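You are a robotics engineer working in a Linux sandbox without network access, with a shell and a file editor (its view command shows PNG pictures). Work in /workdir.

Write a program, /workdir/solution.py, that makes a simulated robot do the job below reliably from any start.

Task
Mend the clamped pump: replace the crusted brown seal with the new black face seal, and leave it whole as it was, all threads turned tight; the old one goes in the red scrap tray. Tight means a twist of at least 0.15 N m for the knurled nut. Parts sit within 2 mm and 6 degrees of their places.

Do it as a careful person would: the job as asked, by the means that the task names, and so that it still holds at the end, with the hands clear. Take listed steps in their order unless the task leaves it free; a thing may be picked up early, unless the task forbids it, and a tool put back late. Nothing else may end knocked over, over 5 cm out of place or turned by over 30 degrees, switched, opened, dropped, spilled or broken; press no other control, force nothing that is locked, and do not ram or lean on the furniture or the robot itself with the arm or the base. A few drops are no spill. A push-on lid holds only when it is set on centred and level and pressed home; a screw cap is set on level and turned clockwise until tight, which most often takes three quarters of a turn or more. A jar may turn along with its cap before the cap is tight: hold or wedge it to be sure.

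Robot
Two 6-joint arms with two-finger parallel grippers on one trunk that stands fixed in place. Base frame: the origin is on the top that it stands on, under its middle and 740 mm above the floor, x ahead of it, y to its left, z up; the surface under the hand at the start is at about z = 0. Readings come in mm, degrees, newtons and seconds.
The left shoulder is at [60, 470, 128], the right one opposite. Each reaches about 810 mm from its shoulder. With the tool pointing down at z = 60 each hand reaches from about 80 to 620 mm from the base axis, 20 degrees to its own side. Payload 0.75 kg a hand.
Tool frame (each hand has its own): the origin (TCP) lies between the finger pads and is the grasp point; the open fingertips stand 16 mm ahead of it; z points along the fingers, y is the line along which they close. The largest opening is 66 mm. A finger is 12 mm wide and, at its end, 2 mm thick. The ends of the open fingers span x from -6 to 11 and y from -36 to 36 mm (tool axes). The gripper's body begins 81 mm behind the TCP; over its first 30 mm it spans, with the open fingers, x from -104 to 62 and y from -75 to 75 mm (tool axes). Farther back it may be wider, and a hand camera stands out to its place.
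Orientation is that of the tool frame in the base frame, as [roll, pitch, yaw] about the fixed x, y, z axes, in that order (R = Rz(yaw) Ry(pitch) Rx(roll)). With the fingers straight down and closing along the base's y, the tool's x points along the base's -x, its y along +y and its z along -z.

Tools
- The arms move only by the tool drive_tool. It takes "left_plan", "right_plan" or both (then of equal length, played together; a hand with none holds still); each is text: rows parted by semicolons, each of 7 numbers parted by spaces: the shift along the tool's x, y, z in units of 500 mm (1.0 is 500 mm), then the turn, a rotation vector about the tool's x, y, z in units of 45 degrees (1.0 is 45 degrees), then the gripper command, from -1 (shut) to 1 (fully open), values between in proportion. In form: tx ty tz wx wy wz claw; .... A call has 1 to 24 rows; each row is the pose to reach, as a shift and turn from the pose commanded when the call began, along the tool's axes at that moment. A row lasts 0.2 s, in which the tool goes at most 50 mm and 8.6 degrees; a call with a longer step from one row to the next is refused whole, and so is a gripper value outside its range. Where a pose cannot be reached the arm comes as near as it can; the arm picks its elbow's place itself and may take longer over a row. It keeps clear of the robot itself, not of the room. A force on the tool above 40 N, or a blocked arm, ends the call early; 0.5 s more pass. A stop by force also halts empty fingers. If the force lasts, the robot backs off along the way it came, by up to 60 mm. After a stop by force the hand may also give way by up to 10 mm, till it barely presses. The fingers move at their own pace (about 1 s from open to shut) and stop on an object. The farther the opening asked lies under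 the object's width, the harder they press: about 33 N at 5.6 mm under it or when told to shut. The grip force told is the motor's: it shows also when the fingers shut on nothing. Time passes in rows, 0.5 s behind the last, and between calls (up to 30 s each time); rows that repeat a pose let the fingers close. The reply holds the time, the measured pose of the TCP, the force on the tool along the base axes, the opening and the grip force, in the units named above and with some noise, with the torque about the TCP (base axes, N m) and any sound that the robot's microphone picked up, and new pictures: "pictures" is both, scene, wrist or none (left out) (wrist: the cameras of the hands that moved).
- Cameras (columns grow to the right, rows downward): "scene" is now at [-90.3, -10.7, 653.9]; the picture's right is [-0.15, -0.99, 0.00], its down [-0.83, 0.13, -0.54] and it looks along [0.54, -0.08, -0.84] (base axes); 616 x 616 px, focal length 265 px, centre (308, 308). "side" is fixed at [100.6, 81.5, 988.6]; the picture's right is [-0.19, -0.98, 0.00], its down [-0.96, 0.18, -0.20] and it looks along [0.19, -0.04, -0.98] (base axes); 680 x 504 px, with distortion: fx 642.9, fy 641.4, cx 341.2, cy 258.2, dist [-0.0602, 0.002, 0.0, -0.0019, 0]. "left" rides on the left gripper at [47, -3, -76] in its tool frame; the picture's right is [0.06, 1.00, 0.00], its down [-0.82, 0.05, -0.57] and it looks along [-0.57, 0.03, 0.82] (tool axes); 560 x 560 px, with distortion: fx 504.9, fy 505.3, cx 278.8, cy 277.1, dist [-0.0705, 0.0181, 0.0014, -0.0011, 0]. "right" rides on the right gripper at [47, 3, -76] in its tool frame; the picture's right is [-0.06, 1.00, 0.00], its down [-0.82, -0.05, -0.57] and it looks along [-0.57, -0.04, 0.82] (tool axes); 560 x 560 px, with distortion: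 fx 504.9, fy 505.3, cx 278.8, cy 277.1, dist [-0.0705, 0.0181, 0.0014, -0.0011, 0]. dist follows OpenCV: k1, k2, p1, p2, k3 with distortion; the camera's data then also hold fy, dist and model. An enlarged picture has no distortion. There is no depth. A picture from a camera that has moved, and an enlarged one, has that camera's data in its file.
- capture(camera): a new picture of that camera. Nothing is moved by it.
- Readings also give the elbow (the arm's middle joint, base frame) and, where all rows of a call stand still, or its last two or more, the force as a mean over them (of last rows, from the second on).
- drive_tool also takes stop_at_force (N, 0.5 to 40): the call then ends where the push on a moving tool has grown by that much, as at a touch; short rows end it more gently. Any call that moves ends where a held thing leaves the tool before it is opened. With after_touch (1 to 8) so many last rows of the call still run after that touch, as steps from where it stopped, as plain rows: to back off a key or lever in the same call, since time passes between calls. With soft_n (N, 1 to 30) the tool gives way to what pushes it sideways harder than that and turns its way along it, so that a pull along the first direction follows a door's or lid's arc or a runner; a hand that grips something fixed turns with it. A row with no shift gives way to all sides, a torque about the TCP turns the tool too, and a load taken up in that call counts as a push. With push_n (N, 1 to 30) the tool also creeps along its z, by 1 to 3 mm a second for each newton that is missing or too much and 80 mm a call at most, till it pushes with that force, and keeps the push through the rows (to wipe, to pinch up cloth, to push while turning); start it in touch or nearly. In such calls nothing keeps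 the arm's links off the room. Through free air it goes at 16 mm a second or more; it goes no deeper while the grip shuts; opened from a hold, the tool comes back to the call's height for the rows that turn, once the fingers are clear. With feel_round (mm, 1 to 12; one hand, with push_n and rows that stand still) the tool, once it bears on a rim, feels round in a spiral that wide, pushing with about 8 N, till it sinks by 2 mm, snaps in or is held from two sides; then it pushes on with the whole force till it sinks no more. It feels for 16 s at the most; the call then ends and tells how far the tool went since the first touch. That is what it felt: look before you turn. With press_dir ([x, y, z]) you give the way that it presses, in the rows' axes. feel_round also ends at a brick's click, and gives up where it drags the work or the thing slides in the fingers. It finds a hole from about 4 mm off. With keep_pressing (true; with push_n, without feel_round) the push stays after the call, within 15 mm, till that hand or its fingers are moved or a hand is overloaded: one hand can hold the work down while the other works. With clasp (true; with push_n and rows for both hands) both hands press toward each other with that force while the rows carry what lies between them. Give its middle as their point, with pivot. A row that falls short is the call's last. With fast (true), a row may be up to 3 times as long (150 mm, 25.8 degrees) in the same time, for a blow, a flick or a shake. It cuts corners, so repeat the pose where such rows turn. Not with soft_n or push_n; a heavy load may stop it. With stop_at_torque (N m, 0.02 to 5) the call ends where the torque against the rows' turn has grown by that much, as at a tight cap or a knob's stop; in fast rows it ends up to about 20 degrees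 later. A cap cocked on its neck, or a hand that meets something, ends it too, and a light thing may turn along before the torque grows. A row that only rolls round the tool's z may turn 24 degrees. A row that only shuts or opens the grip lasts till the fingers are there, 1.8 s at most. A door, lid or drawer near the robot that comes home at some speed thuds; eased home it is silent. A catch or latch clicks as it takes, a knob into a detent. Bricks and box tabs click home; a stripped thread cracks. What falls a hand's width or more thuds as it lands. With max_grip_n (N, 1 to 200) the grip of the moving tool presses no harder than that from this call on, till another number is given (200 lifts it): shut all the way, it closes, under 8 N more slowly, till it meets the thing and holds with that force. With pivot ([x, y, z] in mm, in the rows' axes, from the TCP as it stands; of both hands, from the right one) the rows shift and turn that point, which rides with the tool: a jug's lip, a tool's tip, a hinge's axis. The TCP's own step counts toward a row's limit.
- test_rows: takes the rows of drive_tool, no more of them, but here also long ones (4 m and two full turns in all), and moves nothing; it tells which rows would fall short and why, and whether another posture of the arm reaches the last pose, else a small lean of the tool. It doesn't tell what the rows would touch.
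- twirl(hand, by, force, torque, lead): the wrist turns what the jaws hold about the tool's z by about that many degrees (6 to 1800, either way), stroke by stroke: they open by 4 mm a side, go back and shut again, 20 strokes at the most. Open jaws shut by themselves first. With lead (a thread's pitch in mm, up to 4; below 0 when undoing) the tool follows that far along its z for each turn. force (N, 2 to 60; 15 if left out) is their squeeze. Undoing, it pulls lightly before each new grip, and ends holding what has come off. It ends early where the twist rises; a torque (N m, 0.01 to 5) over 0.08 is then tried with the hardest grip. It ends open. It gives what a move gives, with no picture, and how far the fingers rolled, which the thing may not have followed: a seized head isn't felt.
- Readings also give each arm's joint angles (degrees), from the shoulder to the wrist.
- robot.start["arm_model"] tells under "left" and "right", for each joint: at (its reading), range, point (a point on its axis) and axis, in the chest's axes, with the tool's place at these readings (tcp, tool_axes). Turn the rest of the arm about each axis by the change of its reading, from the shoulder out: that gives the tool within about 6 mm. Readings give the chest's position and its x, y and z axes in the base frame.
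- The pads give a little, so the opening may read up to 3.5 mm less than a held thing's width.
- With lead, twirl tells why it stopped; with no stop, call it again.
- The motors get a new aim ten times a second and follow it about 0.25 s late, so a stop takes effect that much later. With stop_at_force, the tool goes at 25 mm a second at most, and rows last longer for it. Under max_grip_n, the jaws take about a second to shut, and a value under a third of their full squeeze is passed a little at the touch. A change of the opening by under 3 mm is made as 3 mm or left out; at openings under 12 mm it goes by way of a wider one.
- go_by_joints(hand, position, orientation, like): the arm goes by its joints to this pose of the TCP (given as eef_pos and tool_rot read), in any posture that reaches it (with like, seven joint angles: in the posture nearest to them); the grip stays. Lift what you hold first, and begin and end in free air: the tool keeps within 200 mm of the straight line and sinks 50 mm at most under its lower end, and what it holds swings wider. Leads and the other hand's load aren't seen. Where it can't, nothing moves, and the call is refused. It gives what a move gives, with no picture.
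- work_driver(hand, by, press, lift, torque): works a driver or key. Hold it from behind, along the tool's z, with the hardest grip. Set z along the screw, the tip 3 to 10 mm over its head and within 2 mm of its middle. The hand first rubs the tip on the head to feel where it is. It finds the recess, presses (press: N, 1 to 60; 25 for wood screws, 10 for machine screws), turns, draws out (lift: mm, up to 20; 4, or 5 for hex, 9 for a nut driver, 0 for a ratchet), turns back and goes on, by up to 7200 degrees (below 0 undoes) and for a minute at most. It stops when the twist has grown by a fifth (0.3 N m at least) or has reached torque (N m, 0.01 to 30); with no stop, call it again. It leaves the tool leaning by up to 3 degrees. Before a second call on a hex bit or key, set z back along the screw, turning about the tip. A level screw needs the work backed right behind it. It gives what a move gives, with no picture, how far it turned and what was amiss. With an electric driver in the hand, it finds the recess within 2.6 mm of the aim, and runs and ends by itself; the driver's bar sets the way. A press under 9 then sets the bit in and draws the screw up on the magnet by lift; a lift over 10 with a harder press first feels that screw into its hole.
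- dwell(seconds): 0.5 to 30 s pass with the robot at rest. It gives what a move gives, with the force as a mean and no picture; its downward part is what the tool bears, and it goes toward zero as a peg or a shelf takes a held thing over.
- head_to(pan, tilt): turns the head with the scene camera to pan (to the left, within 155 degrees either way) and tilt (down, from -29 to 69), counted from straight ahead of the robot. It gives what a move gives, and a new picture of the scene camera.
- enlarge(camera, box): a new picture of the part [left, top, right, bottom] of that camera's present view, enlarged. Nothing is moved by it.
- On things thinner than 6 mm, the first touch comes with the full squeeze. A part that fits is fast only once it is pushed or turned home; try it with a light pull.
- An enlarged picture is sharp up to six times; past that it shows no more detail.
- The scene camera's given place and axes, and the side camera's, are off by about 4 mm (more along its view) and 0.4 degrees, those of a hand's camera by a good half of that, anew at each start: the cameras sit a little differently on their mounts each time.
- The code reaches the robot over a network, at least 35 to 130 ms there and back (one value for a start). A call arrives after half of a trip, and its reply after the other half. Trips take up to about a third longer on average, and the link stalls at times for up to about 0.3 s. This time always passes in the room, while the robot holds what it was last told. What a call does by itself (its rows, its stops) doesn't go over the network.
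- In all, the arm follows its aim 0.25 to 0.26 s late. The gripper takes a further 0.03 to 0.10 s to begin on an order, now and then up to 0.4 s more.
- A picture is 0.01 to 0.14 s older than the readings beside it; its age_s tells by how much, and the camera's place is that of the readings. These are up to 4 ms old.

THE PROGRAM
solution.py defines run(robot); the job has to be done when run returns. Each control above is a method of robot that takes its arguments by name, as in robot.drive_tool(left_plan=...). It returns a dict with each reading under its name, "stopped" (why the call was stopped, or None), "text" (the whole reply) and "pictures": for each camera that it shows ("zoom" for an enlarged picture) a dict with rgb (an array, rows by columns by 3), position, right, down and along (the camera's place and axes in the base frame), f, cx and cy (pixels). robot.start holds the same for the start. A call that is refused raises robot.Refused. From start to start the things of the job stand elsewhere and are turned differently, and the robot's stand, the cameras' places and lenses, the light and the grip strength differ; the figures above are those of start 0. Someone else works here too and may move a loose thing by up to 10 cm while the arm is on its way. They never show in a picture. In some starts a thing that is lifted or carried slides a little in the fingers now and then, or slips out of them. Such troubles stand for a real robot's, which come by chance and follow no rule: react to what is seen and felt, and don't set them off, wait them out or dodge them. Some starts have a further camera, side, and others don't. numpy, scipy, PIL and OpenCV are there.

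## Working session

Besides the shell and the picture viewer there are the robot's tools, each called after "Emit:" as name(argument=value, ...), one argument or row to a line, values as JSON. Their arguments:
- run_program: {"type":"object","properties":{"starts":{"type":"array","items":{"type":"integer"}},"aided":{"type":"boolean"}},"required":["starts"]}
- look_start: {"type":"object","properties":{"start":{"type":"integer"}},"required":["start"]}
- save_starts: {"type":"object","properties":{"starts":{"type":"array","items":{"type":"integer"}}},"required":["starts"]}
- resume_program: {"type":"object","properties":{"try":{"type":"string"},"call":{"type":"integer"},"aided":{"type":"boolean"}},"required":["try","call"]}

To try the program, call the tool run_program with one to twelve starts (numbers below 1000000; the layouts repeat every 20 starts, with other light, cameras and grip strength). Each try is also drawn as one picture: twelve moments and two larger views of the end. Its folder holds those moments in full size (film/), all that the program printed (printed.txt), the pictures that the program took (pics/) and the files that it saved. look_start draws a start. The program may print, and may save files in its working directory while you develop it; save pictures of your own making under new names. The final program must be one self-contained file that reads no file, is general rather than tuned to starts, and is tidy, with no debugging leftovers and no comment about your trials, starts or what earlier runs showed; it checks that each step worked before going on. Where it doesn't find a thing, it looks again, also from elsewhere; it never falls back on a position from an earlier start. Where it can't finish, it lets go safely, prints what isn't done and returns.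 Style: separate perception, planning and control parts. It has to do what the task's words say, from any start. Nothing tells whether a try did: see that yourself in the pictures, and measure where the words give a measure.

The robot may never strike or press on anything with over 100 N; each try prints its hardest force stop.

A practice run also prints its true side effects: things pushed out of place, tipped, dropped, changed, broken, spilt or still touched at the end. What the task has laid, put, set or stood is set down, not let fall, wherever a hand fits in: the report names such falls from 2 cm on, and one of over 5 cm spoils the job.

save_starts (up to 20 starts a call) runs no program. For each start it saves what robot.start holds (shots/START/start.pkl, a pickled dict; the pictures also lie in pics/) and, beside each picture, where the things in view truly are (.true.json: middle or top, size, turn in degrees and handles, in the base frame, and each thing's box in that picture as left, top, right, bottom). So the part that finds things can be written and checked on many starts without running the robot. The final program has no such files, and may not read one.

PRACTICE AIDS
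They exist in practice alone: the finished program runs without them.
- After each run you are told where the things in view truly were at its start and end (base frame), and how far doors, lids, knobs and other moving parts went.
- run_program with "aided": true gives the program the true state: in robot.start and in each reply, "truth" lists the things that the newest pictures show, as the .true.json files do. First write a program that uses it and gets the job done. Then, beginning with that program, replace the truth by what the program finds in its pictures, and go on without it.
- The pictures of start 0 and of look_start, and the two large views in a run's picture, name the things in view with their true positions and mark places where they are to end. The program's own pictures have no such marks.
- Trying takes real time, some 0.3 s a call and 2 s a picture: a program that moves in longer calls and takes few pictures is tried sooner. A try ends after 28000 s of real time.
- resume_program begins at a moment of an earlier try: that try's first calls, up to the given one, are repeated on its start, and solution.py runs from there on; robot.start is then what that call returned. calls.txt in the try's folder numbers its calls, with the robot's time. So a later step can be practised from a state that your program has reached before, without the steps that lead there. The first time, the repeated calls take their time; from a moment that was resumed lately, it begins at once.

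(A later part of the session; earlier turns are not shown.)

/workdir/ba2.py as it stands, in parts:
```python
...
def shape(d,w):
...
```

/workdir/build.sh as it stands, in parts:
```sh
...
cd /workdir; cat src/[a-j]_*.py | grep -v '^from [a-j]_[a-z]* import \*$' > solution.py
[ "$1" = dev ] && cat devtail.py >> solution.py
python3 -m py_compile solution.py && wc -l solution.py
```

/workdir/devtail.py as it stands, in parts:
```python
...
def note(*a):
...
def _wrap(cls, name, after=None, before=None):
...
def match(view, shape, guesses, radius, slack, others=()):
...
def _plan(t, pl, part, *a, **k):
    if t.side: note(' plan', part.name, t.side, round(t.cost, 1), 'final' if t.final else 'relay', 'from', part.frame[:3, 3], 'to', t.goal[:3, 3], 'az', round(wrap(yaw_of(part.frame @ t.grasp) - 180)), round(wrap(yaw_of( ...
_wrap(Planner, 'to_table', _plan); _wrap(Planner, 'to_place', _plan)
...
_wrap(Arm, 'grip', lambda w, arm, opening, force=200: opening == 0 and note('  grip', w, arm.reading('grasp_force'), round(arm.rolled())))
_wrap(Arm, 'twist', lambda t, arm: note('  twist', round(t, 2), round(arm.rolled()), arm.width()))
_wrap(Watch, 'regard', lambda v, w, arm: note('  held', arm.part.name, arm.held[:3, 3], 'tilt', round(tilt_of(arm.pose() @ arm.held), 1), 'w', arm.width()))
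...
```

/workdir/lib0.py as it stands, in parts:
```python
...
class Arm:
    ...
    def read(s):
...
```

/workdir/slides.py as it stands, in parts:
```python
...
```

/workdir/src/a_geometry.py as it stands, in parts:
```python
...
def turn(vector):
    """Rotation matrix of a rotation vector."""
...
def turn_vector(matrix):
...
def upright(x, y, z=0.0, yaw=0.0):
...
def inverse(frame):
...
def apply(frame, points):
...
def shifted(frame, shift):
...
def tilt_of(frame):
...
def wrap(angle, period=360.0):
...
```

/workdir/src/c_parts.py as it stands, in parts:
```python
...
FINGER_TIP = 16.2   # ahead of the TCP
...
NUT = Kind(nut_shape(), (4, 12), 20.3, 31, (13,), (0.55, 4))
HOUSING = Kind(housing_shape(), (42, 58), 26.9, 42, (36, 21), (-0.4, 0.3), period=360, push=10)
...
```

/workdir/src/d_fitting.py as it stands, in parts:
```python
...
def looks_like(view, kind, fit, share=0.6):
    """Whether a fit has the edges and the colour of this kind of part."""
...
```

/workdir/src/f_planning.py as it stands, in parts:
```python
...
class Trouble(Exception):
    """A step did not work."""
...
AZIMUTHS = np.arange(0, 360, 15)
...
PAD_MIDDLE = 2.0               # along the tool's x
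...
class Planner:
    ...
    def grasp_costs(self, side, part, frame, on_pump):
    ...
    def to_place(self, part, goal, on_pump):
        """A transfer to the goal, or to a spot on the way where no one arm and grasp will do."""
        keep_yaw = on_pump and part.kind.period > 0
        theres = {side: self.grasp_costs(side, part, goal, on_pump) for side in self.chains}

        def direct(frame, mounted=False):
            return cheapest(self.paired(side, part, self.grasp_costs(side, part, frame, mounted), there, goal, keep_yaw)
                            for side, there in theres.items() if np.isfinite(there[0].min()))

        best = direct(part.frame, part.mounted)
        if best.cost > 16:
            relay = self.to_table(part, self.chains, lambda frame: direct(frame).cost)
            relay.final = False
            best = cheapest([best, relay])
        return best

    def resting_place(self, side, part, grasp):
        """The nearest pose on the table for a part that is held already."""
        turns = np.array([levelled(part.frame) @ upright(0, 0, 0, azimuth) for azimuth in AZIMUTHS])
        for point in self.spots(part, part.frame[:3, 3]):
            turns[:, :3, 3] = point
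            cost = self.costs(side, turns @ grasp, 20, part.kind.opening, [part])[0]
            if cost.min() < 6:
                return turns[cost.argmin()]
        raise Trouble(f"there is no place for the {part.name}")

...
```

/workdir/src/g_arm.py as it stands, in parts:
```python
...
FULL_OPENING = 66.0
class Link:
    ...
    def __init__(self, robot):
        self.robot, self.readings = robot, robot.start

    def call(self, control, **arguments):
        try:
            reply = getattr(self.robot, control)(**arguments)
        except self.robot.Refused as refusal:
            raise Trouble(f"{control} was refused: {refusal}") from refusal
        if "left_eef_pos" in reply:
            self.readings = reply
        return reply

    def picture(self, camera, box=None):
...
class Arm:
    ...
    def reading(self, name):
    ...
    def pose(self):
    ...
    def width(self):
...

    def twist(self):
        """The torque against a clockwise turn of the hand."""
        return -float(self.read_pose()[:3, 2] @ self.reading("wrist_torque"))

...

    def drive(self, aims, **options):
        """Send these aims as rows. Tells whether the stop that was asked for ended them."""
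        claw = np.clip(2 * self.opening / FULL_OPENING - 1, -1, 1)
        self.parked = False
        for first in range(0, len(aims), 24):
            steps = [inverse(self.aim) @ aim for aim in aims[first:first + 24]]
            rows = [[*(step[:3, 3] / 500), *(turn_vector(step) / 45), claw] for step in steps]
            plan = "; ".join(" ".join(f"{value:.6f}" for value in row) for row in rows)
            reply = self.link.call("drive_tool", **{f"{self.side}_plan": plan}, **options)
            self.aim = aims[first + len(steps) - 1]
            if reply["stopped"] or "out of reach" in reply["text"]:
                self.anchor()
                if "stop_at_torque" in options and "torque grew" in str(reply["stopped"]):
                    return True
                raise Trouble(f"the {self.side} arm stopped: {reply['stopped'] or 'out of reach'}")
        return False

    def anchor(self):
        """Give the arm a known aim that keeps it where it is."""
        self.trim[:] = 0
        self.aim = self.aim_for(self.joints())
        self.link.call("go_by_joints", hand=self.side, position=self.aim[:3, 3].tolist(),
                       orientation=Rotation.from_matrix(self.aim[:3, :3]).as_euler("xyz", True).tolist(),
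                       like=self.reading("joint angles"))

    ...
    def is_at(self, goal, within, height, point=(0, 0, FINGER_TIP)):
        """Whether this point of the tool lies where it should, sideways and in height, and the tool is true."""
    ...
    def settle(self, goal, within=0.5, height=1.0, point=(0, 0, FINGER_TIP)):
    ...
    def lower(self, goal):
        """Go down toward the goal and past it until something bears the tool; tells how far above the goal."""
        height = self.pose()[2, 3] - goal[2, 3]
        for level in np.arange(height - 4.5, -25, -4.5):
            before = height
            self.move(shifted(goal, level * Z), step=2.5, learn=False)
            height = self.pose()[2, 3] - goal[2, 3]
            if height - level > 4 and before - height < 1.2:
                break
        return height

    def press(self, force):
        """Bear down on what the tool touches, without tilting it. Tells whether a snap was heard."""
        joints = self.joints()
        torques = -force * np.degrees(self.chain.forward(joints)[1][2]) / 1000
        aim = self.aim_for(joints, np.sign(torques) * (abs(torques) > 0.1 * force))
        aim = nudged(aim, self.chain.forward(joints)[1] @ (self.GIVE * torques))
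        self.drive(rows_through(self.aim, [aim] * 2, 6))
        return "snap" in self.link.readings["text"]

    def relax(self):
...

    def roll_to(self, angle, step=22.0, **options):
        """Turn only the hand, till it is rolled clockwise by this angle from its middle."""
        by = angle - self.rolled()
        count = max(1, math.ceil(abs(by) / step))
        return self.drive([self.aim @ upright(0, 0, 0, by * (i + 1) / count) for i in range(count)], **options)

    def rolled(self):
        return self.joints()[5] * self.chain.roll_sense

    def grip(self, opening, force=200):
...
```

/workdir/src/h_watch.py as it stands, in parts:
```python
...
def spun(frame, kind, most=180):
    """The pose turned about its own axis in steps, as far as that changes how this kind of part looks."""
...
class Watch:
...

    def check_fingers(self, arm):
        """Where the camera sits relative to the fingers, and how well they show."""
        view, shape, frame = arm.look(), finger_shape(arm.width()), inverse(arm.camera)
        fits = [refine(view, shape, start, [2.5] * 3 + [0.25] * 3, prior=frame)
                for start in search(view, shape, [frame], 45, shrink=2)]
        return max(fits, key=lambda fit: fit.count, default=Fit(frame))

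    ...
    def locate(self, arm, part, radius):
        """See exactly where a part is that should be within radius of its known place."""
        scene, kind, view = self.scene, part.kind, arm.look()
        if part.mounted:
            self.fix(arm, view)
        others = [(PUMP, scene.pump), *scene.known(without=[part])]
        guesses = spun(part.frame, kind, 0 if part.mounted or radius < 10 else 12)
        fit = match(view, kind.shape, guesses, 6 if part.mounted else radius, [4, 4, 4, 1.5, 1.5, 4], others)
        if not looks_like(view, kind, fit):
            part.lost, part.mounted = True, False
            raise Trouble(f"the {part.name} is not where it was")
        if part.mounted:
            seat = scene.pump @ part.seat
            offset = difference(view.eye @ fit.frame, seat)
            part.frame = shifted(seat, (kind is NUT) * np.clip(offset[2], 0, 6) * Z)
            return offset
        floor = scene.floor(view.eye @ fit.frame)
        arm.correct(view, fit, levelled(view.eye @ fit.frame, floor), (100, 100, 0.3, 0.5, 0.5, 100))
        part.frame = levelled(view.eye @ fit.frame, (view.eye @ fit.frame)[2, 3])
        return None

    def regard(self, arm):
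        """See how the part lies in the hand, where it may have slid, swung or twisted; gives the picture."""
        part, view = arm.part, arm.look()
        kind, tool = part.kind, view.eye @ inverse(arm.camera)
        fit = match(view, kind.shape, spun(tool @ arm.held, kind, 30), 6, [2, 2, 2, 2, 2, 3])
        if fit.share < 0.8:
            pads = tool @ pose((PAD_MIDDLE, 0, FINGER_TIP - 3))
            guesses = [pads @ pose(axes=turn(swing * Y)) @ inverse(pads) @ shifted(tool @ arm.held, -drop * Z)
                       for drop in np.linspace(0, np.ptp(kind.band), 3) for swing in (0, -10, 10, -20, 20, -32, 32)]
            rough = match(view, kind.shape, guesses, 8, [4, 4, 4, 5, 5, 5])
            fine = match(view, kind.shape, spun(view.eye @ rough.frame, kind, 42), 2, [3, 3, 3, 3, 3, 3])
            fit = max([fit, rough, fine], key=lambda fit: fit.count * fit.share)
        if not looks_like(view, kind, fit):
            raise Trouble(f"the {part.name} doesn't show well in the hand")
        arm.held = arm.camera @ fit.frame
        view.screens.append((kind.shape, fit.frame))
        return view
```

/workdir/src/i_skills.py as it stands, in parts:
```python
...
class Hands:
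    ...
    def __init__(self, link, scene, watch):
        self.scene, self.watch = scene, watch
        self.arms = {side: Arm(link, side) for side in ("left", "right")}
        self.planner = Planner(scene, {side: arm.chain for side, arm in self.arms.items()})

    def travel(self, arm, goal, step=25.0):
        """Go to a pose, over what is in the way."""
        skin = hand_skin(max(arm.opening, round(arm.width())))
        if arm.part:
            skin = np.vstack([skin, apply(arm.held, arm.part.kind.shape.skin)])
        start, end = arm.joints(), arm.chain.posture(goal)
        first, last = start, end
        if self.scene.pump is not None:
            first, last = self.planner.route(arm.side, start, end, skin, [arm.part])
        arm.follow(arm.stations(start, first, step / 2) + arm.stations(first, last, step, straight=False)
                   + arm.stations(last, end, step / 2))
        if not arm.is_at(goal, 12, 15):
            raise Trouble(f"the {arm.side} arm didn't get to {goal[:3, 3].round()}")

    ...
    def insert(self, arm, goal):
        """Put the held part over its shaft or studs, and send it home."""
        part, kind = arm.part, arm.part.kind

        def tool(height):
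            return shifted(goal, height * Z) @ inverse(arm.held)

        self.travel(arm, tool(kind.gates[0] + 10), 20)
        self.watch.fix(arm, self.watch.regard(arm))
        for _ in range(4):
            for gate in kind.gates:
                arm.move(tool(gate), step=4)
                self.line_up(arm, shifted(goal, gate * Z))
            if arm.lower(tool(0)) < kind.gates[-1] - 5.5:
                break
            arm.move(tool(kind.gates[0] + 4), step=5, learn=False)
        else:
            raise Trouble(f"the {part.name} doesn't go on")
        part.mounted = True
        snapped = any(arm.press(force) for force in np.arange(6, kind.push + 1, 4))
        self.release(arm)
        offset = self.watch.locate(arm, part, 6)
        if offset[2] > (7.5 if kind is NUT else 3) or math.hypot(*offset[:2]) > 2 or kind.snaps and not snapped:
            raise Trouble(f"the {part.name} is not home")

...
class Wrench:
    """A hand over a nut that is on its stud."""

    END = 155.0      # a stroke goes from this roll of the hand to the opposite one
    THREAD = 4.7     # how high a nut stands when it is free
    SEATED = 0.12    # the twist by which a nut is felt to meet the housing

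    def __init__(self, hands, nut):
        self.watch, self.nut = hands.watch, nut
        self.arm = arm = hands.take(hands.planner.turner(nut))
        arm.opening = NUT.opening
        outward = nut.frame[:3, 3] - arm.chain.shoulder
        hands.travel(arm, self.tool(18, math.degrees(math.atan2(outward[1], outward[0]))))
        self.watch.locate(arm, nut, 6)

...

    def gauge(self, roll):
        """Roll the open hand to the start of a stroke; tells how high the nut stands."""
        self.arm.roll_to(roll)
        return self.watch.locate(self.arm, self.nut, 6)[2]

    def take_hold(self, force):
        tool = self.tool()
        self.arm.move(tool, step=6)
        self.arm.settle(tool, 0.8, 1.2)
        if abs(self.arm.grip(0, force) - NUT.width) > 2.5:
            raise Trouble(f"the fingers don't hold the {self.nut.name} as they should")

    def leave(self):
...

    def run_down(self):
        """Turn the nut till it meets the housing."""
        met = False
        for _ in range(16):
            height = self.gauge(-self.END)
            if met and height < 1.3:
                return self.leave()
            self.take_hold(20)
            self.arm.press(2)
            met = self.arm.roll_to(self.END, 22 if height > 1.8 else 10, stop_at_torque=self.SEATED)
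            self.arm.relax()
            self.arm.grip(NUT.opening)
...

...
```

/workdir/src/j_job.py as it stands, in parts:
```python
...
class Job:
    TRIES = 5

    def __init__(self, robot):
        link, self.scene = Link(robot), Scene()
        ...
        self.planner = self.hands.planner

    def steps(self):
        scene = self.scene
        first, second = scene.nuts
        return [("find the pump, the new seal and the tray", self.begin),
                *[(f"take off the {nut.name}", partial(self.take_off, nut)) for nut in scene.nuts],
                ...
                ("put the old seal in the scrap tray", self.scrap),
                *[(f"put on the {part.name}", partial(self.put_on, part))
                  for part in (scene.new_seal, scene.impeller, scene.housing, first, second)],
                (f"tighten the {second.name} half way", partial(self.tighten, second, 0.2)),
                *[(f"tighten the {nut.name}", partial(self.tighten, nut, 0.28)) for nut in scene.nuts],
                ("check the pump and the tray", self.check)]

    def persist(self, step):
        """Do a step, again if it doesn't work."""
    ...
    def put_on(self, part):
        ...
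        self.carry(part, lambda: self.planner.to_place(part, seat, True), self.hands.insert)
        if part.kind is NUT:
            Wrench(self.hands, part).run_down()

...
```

```bash
cd /workdir; python3 - <<'E'
def sub(p,a,b,cnt=1):
    s=open(p).read(); assert s.count(a)>=1,(p,a); open(p,'w').write(s.replace(a,b))
def between(p,a,b,new):
    s=open(p).read(); i=s.index(a); j=s.index(b,i) if b else len(s); open(p,'w').write(s[:i]+new+s[j:])
# planning
sub('src/f_planning.py','''        theres = {side: self.grasp_costs(side, part, goal, on_pump) for side in self.chains}
''','''        theres = {side: self.grasp_costs(side, part, goal, on_pump) for side in self.chains}
        if part.kind is HOUSING:  # only with the fingers toward its ears does the camera see the studs past it
            for cost, _ in theres.values():
                cost += np.where(abs(wrap(AZIMUTHS, 180)) > 15, np.inf, abs(wrap(AZIMUTHS, 180)) / 20)
''')
sub('src/f_planning.py',"turns[:, :3, 3] = point\n","turns[:, :3, 3] = point + 6 * Z\n")
sub('src/f_planning.py',"return turns[cost.argmin()]","return shifted(turns[cost.argmin()], -6 * Z)")
# arm
sub('src/g_arm.py','''        self.robot, self.readings = robot, robot.start
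''','''        self.robot, self.readings = robot, robot.start
        self.snaps = 0  # how many have been heard
''')
sub('src/g_arm.py','''            self.readings = reply
''','''            self.readings = reply
        self.snaps += "snap" in reply["text"]
''')
between('src/g_arm.py','    def drive(self','    def anchor','''    def drive(self, aims, **options):
        """Send these aims as rows."""
        claw = np.clip(2 * self.opening / FULL_OPENING - 1, -1, 1)
        self.parked = False
        for first in range(0, len(aims), 24):
            steps = [inverse(self.aim) @ aim for aim in aims[first:first + 24]]
            rows = [[*(step[:3, 3] / 500), *(turn_vector(step) / 45), claw] for step in steps]
            plan = "; ".join(" ".join(f"{value:.6f}" for value in row) for row in rows)
            reply = self.link.call("drive_tool", **{f"{self.side}_plan": plan}, **options)
            self.aim = aims[first + len(steps) - 1]
            if reply["stopped"] or "out of reach" in reply["text"]:
                self.anchor()
                raise Trouble(f"the {self.side} arm stopped: {reply['stopped'] or 'out of reach'}")

''')
sub('src/g_arm.py','''            if height - level > 4 and before - height < 1.2:
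''','''            if height - level > 4 and before - height < 1.2 or height - level > 2 and self.push() > 8:
''')
sub('src/g_arm.py','''    def twist(self):''','''    def push(self):
        """The force with which the tool bears down."""
        return self.reading("force")[2]

    def twist(self):''')
sub('src/g_arm.py',''' without tilting it. Tells whether a snap was heard."""''',''' without tilting it."""''')
sub('src/g_arm.py','''        return "snap" in self.link.readings["text"]
''','')
between('src/g_arm.py','    def roll_to','    def rolled','''    def roll_to(self, angle):
        """Turn only the hand, till it is rolled clockwise by this angle from its middle."""
        by = angle - self.rolled()
        count = max(1, math.ceil(abs(by) / 22))
        self.drive([self.aim @ upright(0, 0, 0, by * (i + 1) / count) for i in range(count)])

''')
# watch
between('src/h_watch.py','        fit = match(view, kind.shape, spun(tool @ arm.held, kind, 30)','        if not looks_like(view, kind, fit):\n            raise Trouble(f"the {part.name} doesn','''        fit = match(view, kind.shape, spun(tool @ arm.held, kind, 30), 4, [1.5, 1.5, 1.5, 0.6, 0.6, 3])
        if fit.share < 0.8:
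            pads = tool @ pose((PAD_MIDDLE, 0, FINGER_TIP - 3))
            guesses = [pads @ pose(axes=turn(swing * Y)) @ inverse(pads) @ shifted(tool @ arm.held, -drop * Z)
                       for drop in np.linspace(0, np.ptp(kind.band), 3) for swing in (0, -10, 10, -20, 20, -32, 32)]
            rough = match(view, kind.shape, guesses, 8, [4, 4, 4, 5, 5, 5])
            slid = match(view, kind.shape, spun(view.eye @ rough.frame, kind, 42), 2, [3, 3, 3, 3, 3, 3])
            fit = slid if slid.share > fit.share + 0.1 else fit
''')
# skills
sub('src/i_skills.py','''            skin = np.vstack([skin, apply(arm.held, arm.part.kind.shape.skin)])
''','''            load, sliding = apply(arm.held, arm.part.kind.shape.skin[::3]), np.ptp(arm.part.kind.band) * Z
            skin = np.vstack([skin, load, load + sliding])
''')
sub('src/i_skills.py','''        self.scene, self.watch = scene, watch
''','''        self.link, self.scene, self.watch = link, scene, watch
''')
sub('src/i_skills.py','''        part, kind = arm.part, arm.part.kind

        def tool(height):''','''        part, kind, snaps = arm.part, arm.part.kind, self.link.snaps

        def tool(height):''')
sub('src/i_skills.py','''        snapped = any(arm.press(force) for force in np.arange(6, kind.push + 1, 4))
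''','''        for force in np.arange(6, kind.push + 1, 4):
            if self.link.snaps == snaps and arm.push() < 30:
                arm.press(force)
''')
sub('src/i_skills.py','kind.snaps and not snapped','kind.snaps and self.link.snaps == snaps')
sub('src/i_skills.py','''    SEATED = 0.12    # the twist by which a nut is felt to meet the housing
''','')
between('src/i_skills.py','    def gauge(self','    def take_hold','''    def gauge(self, roll):
        """Roll the open hand to the start of a stroke; tells how high the nut stands."""
        if not self.arm.is_at(self.tool(), 1.5, 25):
            self.arm.settle(self.tool(), 1.0, 1.5)
        self.arm.roll_to(roll)
        return self.watch.locate(self.arm, self.nut, 6)[2]

''')
between('src/i_skills.py','    def run_down(self','', '''    def do_up(self, torque):
        """Turn the nut down till it resists with this twist."""
        arm = self.arm
        for _ in range(18):
            height = self.gauge(-self.END)
            self.take_hold(20 if height > 2 else 200)
            if height > 2:
                arm.press(2)
                arm.roll_to(self.END)
            tight = height <= 2 and self.feel_round(torque)
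            arm.relax()
            arm.grip(NUT.opening)
            if tight:
                return self.leave()
        raise Trouble(f"the {self.nut.name} doesn't get tight")

    def feel_round(self, torque):
        """One stroke in steps, the smaller the more it resists. Tells whether the twist got to this torque."""
        arm, twist = self.arm, 0.0
        while arm.rolled() < self.END - 15 and arm.width() > NUT.width - 1.8 and arm.is_at(self.tool(), 3, 4):
            arm.drive([arm.aim @ upright(0, 0, 0, 8 if twist > 0.14 or torque > 0.2 else 20)] * 3)
            twist = arm.twist()
            if twist >= torque:
                return True
        return False
''')
# job
between('src/j_job.py',"                *[(f\"put on the {part.name}\"","                (\"check the pump",'''                *[(f"put on the {part.name}", partial(self.put_on, part))
                  for part in (scene.new_seal, scene.impeller, scene.housing)],
                *[step for nut in scene.nuts for step in (
                    (f"put on the {nut.name}", partial(self.put_on, nut)),
                    (f"run the {nut.name} down", partial(self.do_up, nut, self.SNUG)))],
                *[(f"tighten the {nut.name}", partial(self.do_up, nut, self.TIGHT)) for nut in scene.nuts],
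''')
sub('src/j_job.py',"        first, second = scene.nuts\n","")
sub('src/j_job.py',"    TRIES = 5\n","    TRIES = 5\n    SNUG, TIGHT = 0.17, 0.28  # twists as the wrist reads them, with up to 0.1 N m of its own friction\n")
between('src/j_job.py',"        if part.kind is NUT:\n            Wrench(self.hands, part).run_down()","    def check",'''
    def do_up(self, nut, torque):
        Wrench(self.hands, nut).do_up(torque)

''')
sub('devtail.py',"_wrap(Arm, 'twist', lambda t, arm: note('  twist', round(t, 2), round(arm.rolled()), arm.width()))","_wrap(Arm, 'twist', lambda t, arm: note('  twist', round(t, 2), round(arm.rolled()), arm.width()))")
sub('devtail.py',"round(180 - tilt_of(t.grasp)))","round(math.degrees(math.asin(t.grasp[2, 0]))))")
E
./build.sh dev
```

```text
1739 solution.py
```

Emit:
run_program(
  starts=[48,49,50,51,52,53,54,55,56,57,58,59],
  aided=true,
)

```text
start 48: the program ran to its end; ended at 94 s after 59 calls; force stops 0; side effects: none; picture: runs/023_start48/film.png
truly, at the start (base frame, mm): black face seal middle [353.0, 274.0, 6.0], turned -19.0 degrees; pump housing middle [272.0, 150.0, 105.0], turned -90.0 degrees; pump impeller middle [285.0, 150.0, 96.0], turned -90.0 degrees; knurled nut middle [285.0, 196.0, 118.0], turned -90.0 degrees; knurled nut middle [285.0, 104.0, 118.0], turned -90.0 degrees; scrap top [225.0, -130.0, 4.0], turned -90.0 degrees; leaflet middle [560.0, 110.0, 133.0], turned -72.0 degrees; parts bin middle [575.0, -410.0, 63.0], turned -93.0 degrees; pipe elbow middle [615.0, 570.0, 24.0], turned -60.0 degrees
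truly, at the end (base frame, mm): black face seal middle [353.0, 274.0, 6.0], turned -19.0 degrees; pump housing middle [272.0, 150.0, 105.0], turned -90.0 degrees; pump impeller middle [285.0, 150.0, 96.0], turned -90.0 degrees; knurled nut middle [285.0, 196.0, 118.0], turned -90.0 degrees; knurled nut middle [285.0, 104.0, 118.0], turned -90.0 degrees; scrap top [225.0, -130.0, 4.0], turned -90.0 degrees; red scrap tray middle [225.0, -130.0, 14.0], turned -90.0 degrees; parts bin middle [575.0, -410.0, 63.0], turned -93.0 degrees; leaflet middle [560.0, 110.0, 133.0], turned -72.0 degrees
  the left hand doesn't make out the pump
  the left hand doesn't make out the pump
  the left hand doesn't make out the pump
  the left hand doesn't make out the pump
  the left hand doesn't make out the pump
Could not take off the left nut: it didn't work in several tries.
Not done: take off the left nut; take off the right nut; take off the housing; take off the impeller; put the old seal in the scrap tray; put on the new seal; put on the impeller; put on the housing; put on the left nut; run the left nut down; put on the right nut; run the right nut down; tighten the left nut; tighten the right nut; check the pump and the tray.
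real 68 cpu 4 calls 59

start 49: the program ran to its end; ended at 1033 s after 651 calls; force stops 0; side effects: none; picture: runs/023_start49/film.png
truly, at the start (base frame, mm): black face seal middle [113.0, 192.0, 6.0], turned 92.0 degrees; pump housing middle [322.0, 150.0, 105.0], turned -90.0 degrees; pump impeller middle [335.0, 150.0, 96.0], turned -90.0 degrees; knurled nut middle [335.0, 196.0, 118.0], turned -90.0 degrees; knurled nut middle [335.0, 104.0, 118.0], turned -90.0 degrees; scrap top [275.0, -130.0, 4.0], turned -90.0 degrees; leaflet middle [572.0, 215.0, 133.0], turned -94.0 degrees; parts bin middle [625.0, -410.0, 63.0], turned -93.0 degrees
truly, at the end (base frame, mm): black face seal middle [335.0, 150.0, 80.0], turned 122.0 degrees; pump housing middle [322.0, 150.0, 106.0], turned -90.0 degrees; knurled nut middle [335.0, 196.0, 118.0], turned -67.0 degrees; knurled nut middle [335.0, 104.0, 121.0], turned 171.0 degrees; crusted brown seal middle [270.0, -134.0, 10.0], turned -105.0 degrees; scrap top [275.0, -130.0, 4.0], turned -90.0 degrees; red scrap tray middle [275.0, -130.0, 14.0], turned -90.0 degrees; leaflet middle [572.0, 215.0, 133.0], turned -94.0 degrees
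The pump is mended.
real 1094 cpu 21 calls 651

start 50: the program ran to its end; ended at 1179 s after 768 calls; force stops 1, the hardest at 40 N; side effects: none; picture: runs/023_start50/film.png
truly, at the start (base frame, mm): black face seal middle [82.0, 48.0, 6.0], turned -143.0 degrees; pump housing middle [172.0, 0.0, 105.0], turned -90.0 degrees; pump impeller middle [185.0, 0.0, 96.0], turned -90.0 degrees; knurled nut middle [185.0, 46.0, 118.0], turned -90.0 degrees; knurled nut middle [185.0, -46.0, 118.0], turned -90.0 degrees; scrap top [125.0, -280.0, 4.0], turned -90.0 degrees; leaflet middle [473.0, -41.0, 133.0], turned -86.0 degrees; red scrap tray middle [125.0, -280.0, 14.0], turned -90.0 degrees
truly, at the end (base frame, mm): black face seal middle [185.0, 0.0, 80.0], turned -128.0 degrees; pump housing middle [171.0, 0.0, 105.0], turned -90.0 degrees; pump impeller middle [185.0, 0.0, 96.0], turned -90.0 degrees; knurled nut middle [185.0, 46.0, 118.0], turned 40.0 degrees; knurled nut middle [185.0, -46.0, 119.0], turned 125.0 degrees; crusted brown seal middle [127.0, -278.0, 10.0], turned -76.0 degrees; scrap top [125.0, -279.0, 4.0], turned -90.0 degrees; red scrap tray middle [125.0, -279.0, 14.0], turned -90.0 degrees; pipe elbow middle [515.0, 420.0, 24.0], turned -60.0 degrees; parts bin middle [475.0, -560.0, 63.0], turned -93.0 degrees; hose clip middle [475.0, 560.0, 6.0], turned -20.0 degrees
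  the right arm stopped: stopped in row 5 (right hand): the force on the tool passed its limit at 40 N (the readings are from after the stop); the commanded pose is now the measured one
  the left arm stopped: out of reach
  the right arm stopped: out of reach
  the left arm stopped: out of reach
The pump is mended.
real 1288 cpu 26 calls 768

start 51: the program ran to its end; ended at 1254 s after 804 calls; force stops 0; side effects: none; picture: runs/023_start51/film.png
truly, at the start (base frame, mm): black face seal middle [188.0, 148.0, 6.0], turned 140.0 degrees; pump housing middle [322.0, 50.0, 105.0], turned -90.0 degrees; pump impeller middle [335.0, 50.0, 96.0], turned -90.0 degrees; knurled nut middle [335.0, 96.0, 118.0], turned -90.0 degrees; knurled nut middle [335.0, 4.0, 118.0], turned -90.0 degrees; scrap top [275.0, -230.0, 4.0], turned -90.0 degrees; leaflet middle [511.0, -13.0, 133.0], turned -95.0 degrees; red scrap tray middle [275.0, -230.0, 14.0], turned -90.0 degrees
truly, at the end (base frame, mm): black face seal middle [335.0, 50.0, 80.0], turned 156.0 degrees; pump housing middle [321.0, 50.0, 105.0], turned -91.0 degrees; knurled nut middle [335.0, 96.0, 118.0], turned -70.0 degrees; knurled nut middle [335.0, 4.0, 119.0], turned -157.0 degrees; crusted brown seal middle [280.0, -230.0, 10.0], turned -109.0 degrees; scrap top [276.0, -229.0, 4.0], turned -90.0 degrees; red scrap tray middle [276.0, -229.0, 14.0], turned -90.0 degrees
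The pump is mended.
real 1263 cpu 26 calls 804

start 52: the program ran to its end; ended at 1149 s after 759 calls; force stops 0; side effects: none; picture: runs/023_start52/film.png
truly, at the start (base frame, mm): black face seal middle [305.0, -141.0, 6.0], turned -67.0 degrees; pump housing middle [272.0, 0.0, 105.0], turned -90.0 degrees; pump impeller middle [285.0, 0.0, 96.0], turned -90.0 degrees; knurled nut middle [285.0, 46.0, 118.0], turned -90.0 degrees; knurled nut middle [285.0, -46.0, 118.0], turned -90.0 degrees; scrap top [225.0, -280.0, 4.0], turned -90.0 degrees; red scrap tray middle [225.0, -280.0, 14.0], turned -90.0 degrees; leaflet middle [494.0, -20.0, 133.0], turned -104.0 degrees
truly, at the end (base frame, mm): black face seal middle [285.0, 0.0, 80.0], turned -127.0 degrees; pump housing middle [271.0, 0.0, 106.0], turned -90.0 degrees; pump impeller middle [285.0, 0.0, 96.0], turned -91.0 degrees; knurled nut middle [285.0, 46.0, 118.0], turned -99.0 degrees; knurled nut middle [285.0, -46.0, 121.0], turned 128.0 degrees; crusted brown seal middle [226.0, -280.0, 10.0], turned -104.0 degrees; scrap top [225.0, -280.0, 4.0], turned -90.0 degrees; red scrap tray middle [225.0, -280.0, 14.0], turned -90.0 degrees; pipe elbow middle [615.0, 420.0, 24.0], turned -60.0 degrees; parts bin middle [575.0, -560.0, 63.0], turned -93.0 degrees
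The pump is mended.
real 1182 cpu 27 calls 759

start 53: the program ran to its end; ended at 1179 s after 757 calls; force stops 0; side effects: none; picture: runs/023_start53/film.png
truly, at the start (base frame, mm): black face seal middle [344.0, 166.0, 6.0], turned 64.0 degrees; pump housing middle [272.0, 50.0, 105.0], turned -90.0 degrees; pump impeller middle [285.0, 50.0, 96.0], turned -90.0 degrees; knurled nut middle [285.0, 96.0, 118.0], turned -90.0 degrees; knurled nut middle [285.0, 4.0, 118.0], turned -90.0 degrees; scrap top [225.0, -230.0, 4.0], turned -90.0 degrees; leaflet middle [509.0, 96.0, 133.0], turned -82.0 degrees; red scrap tray middle [225.0, -230.0, 14.0], turned -90.0 degrees
truly, at the end (base frame, mm): black face seal middle [285.0, 50.0, 80.0], turned 50.0 degrees; pump housing middle [271.0, 50.0, 106.0], turned -90.0 degrees; pump impeller middle [285.0, 50.0, 96.0], turned -90.0 degrees; knurled nut middle [285.0, 96.0, 118.0], turned -53.0 degrees; knurled nut middle [285.0, 4.0, 121.0], turned 130.0 degrees; crusted brown seal middle [225.0, -232.0, 10.0], turned -105.0 degrees; scrap top [225.0, -230.0, 4.0], turned -90.0 degrees; red scrap tray middle [225.0, -230.0, 14.0], turned -90.0 degrees; parts bin middle [575.0, -510.0, 63.0], turned -93.0 degrees; leaflet middle [509.0, 96.0, 133.0], turned -82.0 degrees
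The pump is mended.
real 1246 cpu 26 calls 757

start 54: the program ran to its end; ended at 1106 s after 728 calls; force stops 0; side effects: none; picture: runs/023_start54/film.png
truly, at the start (base frame, mm): black face seal middle [109.0, 224.0, 6.0], turned -74.0 degrees; pump housing middle [122.0, 100.0, 105.0], turned -90.0 degrees; pump impeller middle [135.0, 100.0, 96.0], turned -90.0 degrees; knurled nut middle [135.0, 146.0, 118.0], turned -90.0 degrees; knurled nut middle [135.0, 54.0, 118.0], turned -90.0 degrees; scrap top [75.0, -180.0, 4.0], turned -90.0 degrees; pipe elbow middle [465.0, 520.0, 24.0], turned -60.0 degrees; parts bin middle [425.0, -460.0, 63.0], turned -93.0 degrees; hose clip middle [425.0, 660.0, 6.0], turned -20.0 degrees; leaflet middle [326.0, 25.0, 133.0], turned -85.0 degrees
truly, at the end (base frame, mm): black face seal middle [135.0, 100.0, 80.0], turned 31.0 degrees; pump housing middle [121.0, 100.0, 105.0], turned -90.0 degrees; pump impeller middle [135.0, 100.0, 96.0], turned -90.0 degrees; knurled nut middle [135.0, 146.0, 118.0], turned -6.0 degrees; knurled nut middle [135.0, 54.0, 119.0], turned -39.0 degrees; crusted brown seal middle [73.0, -181.0, 10.0], turned -61.0 degrees; scrap top [75.0, -179.0, 4.0], turned -90.0 degrees; parts bin middle [425.0, -460.0, 63.0], turned -93.0 degrees; pipe elbow middle [465.0, 520.0, 24.0], turned -60.0 degrees; red scrap tray middle [75.0, -179.0, 14.0], turned -90.0 degrees; leaflet middle [326.0, 25.0, 133.0], turned -85.0 degrees; hose clip middle [425.0, 660.0, 6.0], turned -20.0 degrees
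The pump is mended.
real 1145 cpu 22 calls 728

start 55: the program ran to its end; ended at 1032 s after 689 calls; force stops 0; side effects: none; picture: runs/023_start55/film.png
truly, at the start (base frame, mm): black face seal middle [104.0, 173.0, 6.0], turned -73.0 degrees; pump housing middle [272.0, 100.0, 105.0], turned -90.0 degrees; knurled nut middle [285.0, 146.0, 118.0], turned -90.0 degrees; knurled nut middle [285.0, 54.0, 118.0], turned -90.0 degrees; scrap top [225.0, -180.0, 4.0], turned -90.0 degrees; leaflet middle [463.0, 96.0, 133.0], turned -93.0 degrees; red scrap tray middle [225.0, -180.0, 14.0], turned -90.0 degrees
truly, at the end (base frame, mm): black face seal middle [285.0, 100.0, 80.0], turned -41.0 degrees; pump housing middle [272.0, 100.0, 106.0], turned -91.0 degrees; knurled nut middle [285.0, 146.0, 118.0], turned 16.0 degrees; knurled nut middle [285.0, 54.0, 120.0], turned -21.0 degrees; crusted brown seal middle [229.0, -175.0, 10.0], turned -75.0 degrees; scrap top [224.0, -180.0, 4.0], turned -90.0 degrees; red scrap tray middle [224.0, -180.0, 14.0], turned -90.0 degrees; leaflet middle [463.0, 96.0, 133.0], turned -93.0 degrees; parts bin middle [575.0, -460.0, 63.0], turned -93.0 degrees
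  the left nut is not where it was
The pump is mended.
real 1067 cpu 22 calls 689

start 56: the program ran to its end; ended at 1139 s after 737 calls; force stops 0; side effects: none; picture: runs/023_start56/film.png
truly, at the start (base frame, mm): black face seal middle [286.0, -15.0, 6.0], turned -123.0 degrees; pump housing middle [172.0, 0.0, 105.0], turned -90.0 degrees; pump impeller middle [185.0, 0.0, 96.0], turned -90.0 degrees; knurled nut middle [185.0, 46.0, 118.0], turned -90.0 degrees; knurled nut middle [185.0, -46.0, 118.0], turned -90.0 degrees; scrap top [125.0, -280.0, 4.0], turned -90.0 degrees; leaflet middle [459.0, 61.0, 133.0], turned -91.0 degrees; red scrap tray middle [125.0, -280.0, 14.0], turned -90.0 degrees
truly, at the end (base frame, mm): black face seal middle [185.0, 0.0, 80.0], turned 177.0 degrees; pump housing middle [171.0, 0.0, 105.0], turned -90.0 degrees; pump impeller middle [185.0, 0.0, 96.0], turned -90.0 degrees; knurled nut middle [185.0, 46.0, 118.0], turned -110.0 degrees; knurled nut middle [185.0, -46.0, 119.0], turned -17.0 degrees; crusted brown seal middle [124.0, -281.0, 10.0], turned -86.0 degrees; scrap top [125.0, -279.0, 4.0], turned -90.0 degrees; red scrap tray middle [125.0, -279.0, 14.0], turned -90.0 degrees; pipe elbow middle [515.0, 420.0, 24.0], turned -60.0 degrees; parts bin middle [475.0, -560.0, 63.0], turned -93.0 degrees; hose clip middle [475.0, 560.0, 6.0], turned -20.0 degrees; leaflet middle [459.0, 61.0, 133.0], turned -91.0 degrees
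The pump is mended.
real 1175 cpu 25 calls 737

start 57: the program ran to its end; ended at 861 s after 542 calls; force stops 0; side effects: none; picture: runs/023_start57/film.png
truly, at the start (base frame, mm): black face seal middle [348.0, 121.0, 6.0], turned 15.0 degrees; pump housing middle [222.0, 100.0, 105.0], turned -90.0 degrees; pump impeller middle [235.0, 100.0, 96.0], turned -90.0 degrees; knurled nut middle [235.0, 146.0, 118.0], turned -90.0 degrees; knurled nut middle [235.0, 54.0, 118.0], turned -90.0 degrees; scrap top [175.0, -180.0, 4.0], turned -90.0 degrees; red scrap tray middle [175.0, -180.0, 14.0], turned -90.0 degrees; leaflet middle [525.0, 94.0, 133.0], turned -93.0 degrees
truly, at the end (base frame, mm): black face seal middle [235.0, 100.0, 80.0], turned 33.0 degrees; pump housing middle [222.0, 100.0, 106.0], turned -90.0 degrees; pump impeller middle [235.0, 100.0, 96.0], turned -90.0 degrees; knurled nut middle [235.0, 146.0, 118.0], turned -13.0 degrees; knurled nut middle [236.0, 61.0, 124.0], turned -129.0 degrees; crusted brown seal middle [176.0, -176.0, 10.0], turned -74.0 degrees; scrap top [175.0, -179.0, 4.0], turned -90.0 degrees; red scrap tray middle [175.0, -179.0, 14.0], turned -90.0 degrees; parts bin middle [525.0, -460.0, 63.0], turned -93.0 degrees; pipe elbow middle [565.0, 520.0, 24.0], turned -60.0 degrees; leaflet middle [525.0, 94.0, 133.0], turned -93.0 degrees
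  the left arm stopped: stopped in row 6 (left hand): the held thing left the tool; the commanded pose is now the measured one
  the right nut is not where it was
  the right nut is not in sight
  the right nut is not in sight
  the right nut is not in sight
Could not put on the right nut: it didn't work in several tries.
Not done: put on the right nut; run the right nut down; tighten the left nut; tighten the right nut; check the pump and the tray.
real 860 cpu 20 calls 542

start 58: the program ran to its end; ended at 1043 s after 685 calls; force stops 0; side effects: none; picture: runs/023_start58/film.png
truly, at the start (base frame, mm): black face seal middle [218.0, 16.0, 6.0], turned -13.0 degrees; pump housing middle [122.0, -50.0, 105.0], turned -90.0 degrees; pump impeller middle [135.0, -50.0, 96.0], turned -90.0 degrees; knurled nut middle [135.0, -4.0, 118.0], turned -90.0 degrees; knurled nut middle [135.0, -96.0, 118.0], turned -90.0 degrees; scrap top [128.0, -195.0, 4.0], turned -86.0 degrees; hose clip middle [425.0, 510.0, 6.0], turned -20.0 degrees; pipe elbow middle [465.0, 370.0, 24.0], turned -60.0 degrees; parts bin middle [425.0, -610.0, 63.0], turned -93.0 degrees; red scrap tray middle [128.0, -195.0, 14.0], turned -86.0 degrees; leaflet middle [379.0, -15.0, 133.0], turned -95.0 degrees
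truly, at the end (base frame, mm): black face seal middle [135.0, -50.0, 80.0], turned 19.0 degrees; pump housing middle [122.0, -49.0, 106.0], turned -90.0 degrees; pump impeller middle [135.0, -50.0, 96.0], turned -31.0 degrees; knurled nut middle [135.0, -4.0, 118.0], turned 40.0 degrees; knurled nut middle [135.0, -96.0, 123.0], turned 175.0 degrees; crusted brown seal middle [128.0, -194.0, 10.0], turned -131.0 degrees; scrap top [128.0, -195.0, 4.0], turned -86.0 degrees; pipe elbow middle [465.0, 370.0, 24.0], turned -60.0 degrees; hose clip middle [425.0, 510.0, 6.0], turned -20.0 degrees; red scrap tray middle [128.0, -195.0, 14.0], turned -86.0 degrees; parts bin middle [425.0, -610.0, 63.0], turned -93.0 degrees; leaflet middle [379.0, -15.0, 133.0], turned -95.0 degrees
  the impeller is not where it was
  the impeller doesn't go on
  the right hand doesn't make out the pump
  the right hand doesn't make out the pump
  the right hand doesn't make out the pump
  the right hand doesn't make out the pump
  the right hand doesn't make out the pump
  the right hand doesn't make out the pump
Could not run the right nut down: it didn't work in several tries.
Not done: run the right nut down; tighten the left nut; tighten the right nut; check the pump and the tray.
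real 1081 cpu 28 calls 685

start 59: the program ran to its end; ended at 1020 s after 677 calls; force stops 0; side effects: none; picture: runs/023_start59/film.png
truly, at the start (base frame, mm): black face seal middle [91.0, 53.0, 6.0], turned -13.0 degrees; pump housing middle [172.0, 100.0, 105.0], turned -90.0 degrees; pump impeller middle [185.0, 100.0, 96.0], turned -90.0 degrees; knurled nut middle [185.0, 146.0, 118.0], turned -90.0 degrees; knurled nut middle [185.0, 54.0, 118.0], turned -90.0 degrees; scrap top [125.0, -180.0, 4.0], turned -90.0 degrees; leaflet middle [428.0, 68.0, 133.0], turned -86.0 degrees; parts bin middle [475.0, -460.0, 63.0], turned -93.0 degrees
truly, at the end (base frame, mm): black face seal middle [185.0, 100.0, 80.0], turned -73.0 degrees; pump housing middle [171.0, 100.0, 106.0], turned -90.0 degrees; pump impeller middle [185.0, 100.0, 96.0], turned -90.0 degrees; knurled nut middle [185.0, 146.0, 118.0], turned -56.0 degrees; knurled nut middle [185.0, 54.0, 121.0], turned 85.0 degrees; crusted brown seal middle [125.0, -181.0, 10.0], turned -62.0 degrees; scrap top [125.0, -179.0, 4.0], turned -90.0 degrees; parts bin middle [475.0, -460.0, 63.0], turned -93.0 degrees; red scrap tray middle [125.0, -179.0, 14.0], turned -90.0 degrees; pipe elbow middle [515.0, 520.0, 24.0], turned -60.0 degrees; leaflet middle [428.0, 68.0, 133.0], turned -86.0 degrees; hose clip middle [475.0, 660.0, 6.0], turned -20.0 degrees
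  the left hand doesn't make out the pump
  the left arm stopped: out of reach
The pump is mended.
real 1111 cpu 22 calls 677
```

```bash
cd /workdir; python3 slides.py 023; for d in runs/023*; do echo -n "${d:14}: "; awk '/STEP/{printf " | "} /gauge/{printf "%s ", $4}' $d/notes.txt | tr -s '| ' | sed 's/\( |\)\+/ |/g'; echo; done; grep -B3 -m2 TROUBLE runs/023_start48/notes.txt | cut -c1-120
```

```text
023_start48 0 
023_start49 10 
023_start50 11 
023_start51 10 
023_start52 10 
023_start53 10 
023_start54 10 
023_start55 10 392 the left nut is not where it was
023_start56 10 334 impeller [ [-0.8 -0.2  1.5] tilt 0.4
023_start57 10 487 LEFT | 505 right nut [-3.9 -0.2  3.2] tilt 9.8 | 535 the right nut is not where it was
023_start58 12 316 the impeller is not where it was | 347 impeller [ [ 1.8 -0.2 -0.7] tilt 5.3
023_start59 10 
48:  | 
49:  | -0.47 0.14 0.59 1.49 2.44 2.9 3.47 4.24 4.24 | -0.99 -0.08 0.68 1.77 2.48 3.2 3.9 4.35 | 4.39 4.06 3.17 2.63 1.84 1.18 0.46 -0.24 | 4.37 2.28 1.39 0.65 | -1.6 | 1.0 | 
50:  | -0.75 0.27 0.35 1.33 2.55 2.92 3.88 4.28 | -0.69 0.49 1.38 1.71 2.69 3.32 4.26 4.66 | 5.53 4.92 3.94 3.45 2.4 1.87 1.39 0.47 | 3.48 2.69 1.73 0.62 0.38 -0.18 | 0.61 | 0.38 -0.23 | 
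51:  | -0.34 0.53 1.14 1.98 2.61 3.29 4.08 4.76 | -0.74 -0.18 0.67 1.71 2.41 3.09 3.96 4.46 | 4.4 4.3 3.5 2.98 2.1 1.54 0.95 0.19 | 2.84 2.28 1.32 0.27 0.32 0.13 | -0.19 | -0.29 -0.12 0.56 | 
52:  | -0.46 0.09 0.84 1.73 2.35 3.4 4.06 4.8 | -1.71 0.53 1.16 1.74 2.41 3.09 3.97 4.33 | 4.7 4.26 3.47 3.13 2.21 1.71 1.04 -0.08 | 2.75 1.89 1.12 0.43 0.24 | -0.41 | 0.54 | 
53:  | -0.07 0.5 1.39 2.23 2.92 3.57 4.3 5.05 | -0.55 0.12 1.13 1.68 2.8 3.53 4.4 4.69 | 4.76 4.29 3.8 2.97 2.57 1.46 0.92 0.71 | 2.41 1.43 0.69 0.36 | -0.36 | 0.87 | 
54:  | -1.6 0.14 0.3 0.88 1.82 2.73 3.14 3.86 3.68 | -1.22 0.15 0.54 1.37 1.99 3.05 3.57 5.08 4.15 | 5.35 4.75 4.06 3.4 2.59 1.78 1.28 0.66 | 3.54 2.68 2.15 1.29 0.71 0.21 0.36 | 0.3 | 0.12 | 
55:  | 0.21 0.39 1.37 2.08 2.54 3.4 4.1 4.74 | -0.51 0.59 1.37 1.87 2.9 3.52 4.11 4.73 | 5.21 4.74 3.83 3.35 2.18 1.86 1.39 0.47 | 3.51 2.63 2.04 1.25 1.27 | -0.87 | 1.18 0.8 | 
56:  | -1.42 -0.13 0.36 1.07 2.09 2.71 3.03 3.17 3.94 3.74 | -0.77 0.65 1.23 1.84 2.68 3.37 4.02 4.73 | 4.51 4.45 3.26 2.86 2.01 1.21 0.59 -0.24 | 3.64 2.66 2.27 1.28 0.61 0.12 | -0.01 | -0.0 | 
57:  | -1.38 -0.34 0.58 1.63 2.01 3.59 4.12 4.41 | -1.81 0.06 0.82 1.81 3.14 3.5 4.26 4.75 | 5.47 4.57 4.18 3.26 2.63 2.01 1.42 0.44 | 
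58:  | -0.77 0.11 1.05 1.44 2.52 3.16 4.0 4.49 | -0.94 0.08 0.89 1.73 2.15 2.7 3.38 3.95 4.26 | 4.4 4.51 3.65 3.16 2.36 1.61 0.67 -0.11 | 
59:  | -1.38 -0.33 0.81 1.1 2.34 3.22 3.6 4.25 | -0.94 0.42 1.12 1.65 2.91 3.95 4.41 | 5.53 4.68 4.18 3.56 2.67 1.79 1.15 0.84 | 2.6 2.08 1.65 0.92 | -0.04 | 0.06 | 
18 20   fingers left 0.99 [ 0.69 -0.7   0.09  0.18 -0.17  0.1 ]
19 25   at left [288. 152. 210.] [-1.4  0.1 -1.1]
20 25       fix body 0.47 225 [-15.86   4.33   1.36  -0.82   1.51  16.44]
20 25 TROUBLE the left hand doesn't make out the pump
--
26 33   fingers left 0.96 [-0.02  0.01  0.04  0.06 -0.05  0.09]
27 38   at left [288. 152. 210.] [-0.1 -1.2 -0.2]
28 38       fix body 0.44 186 [-16.62   4.49   1.62  -0.89   1.71  15.64]
28 38 TROUBLE the left hand doesn't make out the pump
```

```bash
cd /workdir; for s in 50 59 57; do echo == $s; grep -B4 -A0 'TROUBLE' runs/023_start$s/notes.txt | grep -v find_part | cut -c1-230 | head -34; done
```

```text
== 50
242 429   at right [ 129. -279.   43.] [0.  0.6 0.3]
243 429       regard old 0.8 143 [ 0.12  0.02 -0.09  0.09 -0.21 -0.04]
243 429   held old seal [ 2.34 -0.03 17.54] tilt 0.3 w 19.8
247 436    TEXT drive_tool stopped in row 5 (right hand): the force on the tool passed its limit at 40 N (the readings are from after the stop); the commanded pose is now the measured one
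248 436 TROUBLE the right arm stopped: stopped in row 5 (right hand): the force on the tool passed its limit at 40 N (the readings are from after the stop); the commanded pose is now the measured one
--
285 494  plan new seal left 1.3 final from [83.86 48.57  0.  ] to [187.28   0.55  74.  ] az -75 -60 tilt -8
286 499   at left [84. 48. 51.] [-0.4  0.1 -2.6]
287 499       locate new 0.92 190 [-0.7  -0.17  0.54 -0.45 -0.29  0.08]
288 500    TEXT drive_tool left hand out of reach, approached as far as the arm can: row 1 (row 1: the arm would meet the robot's body; short by 3.0 mm and 0.0 degrees)
289 501 TROUBLE the left arm stopped: out of reach
--
294 512   at right [83. 50. 51.] [ 0.7 -1.1 -0.6]
295 512       locate new 0.92 189 [ 0.56  0.69 -1.05  0.76 -0.39 -0.13]
297 514       locate new 0.85 174 [ 0.08 -0.13 -0.05  1.06 -0.01 -0.08]
298 516    TEXT drive_tool right hand out of reach, approached as far as the arm can: row 4 (row 4: the arm would meet the robot's body; short by 6.0 mm and 0.0 degrees)
299 516 TROUBLE the right arm stopped: out of reach
--
304 528   at left [84. 48. 51.] [ 0.4  1.  -0. ]
305 528       locate new 0.94 194 [-0.82  0.11  0.31 -0.92 -0.5   0.18]
307 530       locate new 0.91 188 [ 0.03  0.06 -0.23 -0.83 -0.22  0.14]
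308 531    TEXT drive_tool left hand out of reach, approached as far as the arm can: row 2 (row 2: the arm would meet the robot's body; short by 6.0 mm and 0.0 degrees)
309 532 TROUBLE the left arm stopped: out of reach
== 59
13 17   at left [260. 380. 291.] [-0.1  0.   0. ]
15 18   fingers left 0.98 [-0.52  1.28  1.43  0.1  -0.1   0.27]
16 22   at left [189.  99. 210.] [-0.1  0.6 -1.8]
17 22       fix body 0.54 307 [14.71  7.13 -4.69  1.87 -3.2  11.49]
17 22 TROUBLE the left hand doesn't make out the pump
--
271 449  plan new seal left 3.3 final from [95.17 51.21  0.  ] to [189.16  98.9   74.  ] az -75 -60 tilt 0
272 454   at left [96. 49. 50.] [0.2 0.5 0.4]
273 454       locate new 0.91 185 [ 2.35  1.78 -0.47 -1.33 -0.8   0.12]
274 456    TEXT drive_tool left hand out of reach, approached as far as the arm can: row 3 (row 3: the arm would meet the robot's body; short by 6.0 mm and 0.0 degrees)
275 456 TROUBLE the left arm stopped: out of reach
== 57
481 780       locate nut 0.9 121 [ 0.37 -1.09  0.5   0.45  0.01  0.09]
483 782       locate nut 0.93 124 [-0.3   0.38 -0.14  1.99  0.    0.11]
486 787   grip 20.0 32.9 45
487 788    TEXT drive_tool stopped in row 6 (left hand): the held thing left the tool; the commanded pose is now the measured one
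488 789 TROUBLE the left arm stopped: stopped in row 6 (left hand): the held thing left the tool; the commanded pose is now the measured one
--
527 844       fix body 0.72 202 [ 0.12 -0.77 -0.07 -0.34 -0.05  0.21]
531 851   lower 2.5 [ 0.06 -0.71  2.52 -0.75 -0.32 -0.02] [5.1, -11.5, 12.9]
535 855       fix body 0.69 216 [-0.01 -0.42  0.17 -0.27 -0.01  0.19]
535 855       locate nut 0.5 53 [ 0.77  7.83  0.36 -0.23  0.02 -0.19]
535 855 TROUBLE the right nut is not where it was
536 860   at left [260. 380. 291.] [-0.1  0.5  1.4]
538 860 TROUBLE the right nut is not in sight
540 860 TROUBLE the right nut is not in sight
542 860 TROUBLE the right nut is not in sight
542 860 TROUBLE it didn't work in several tries
```

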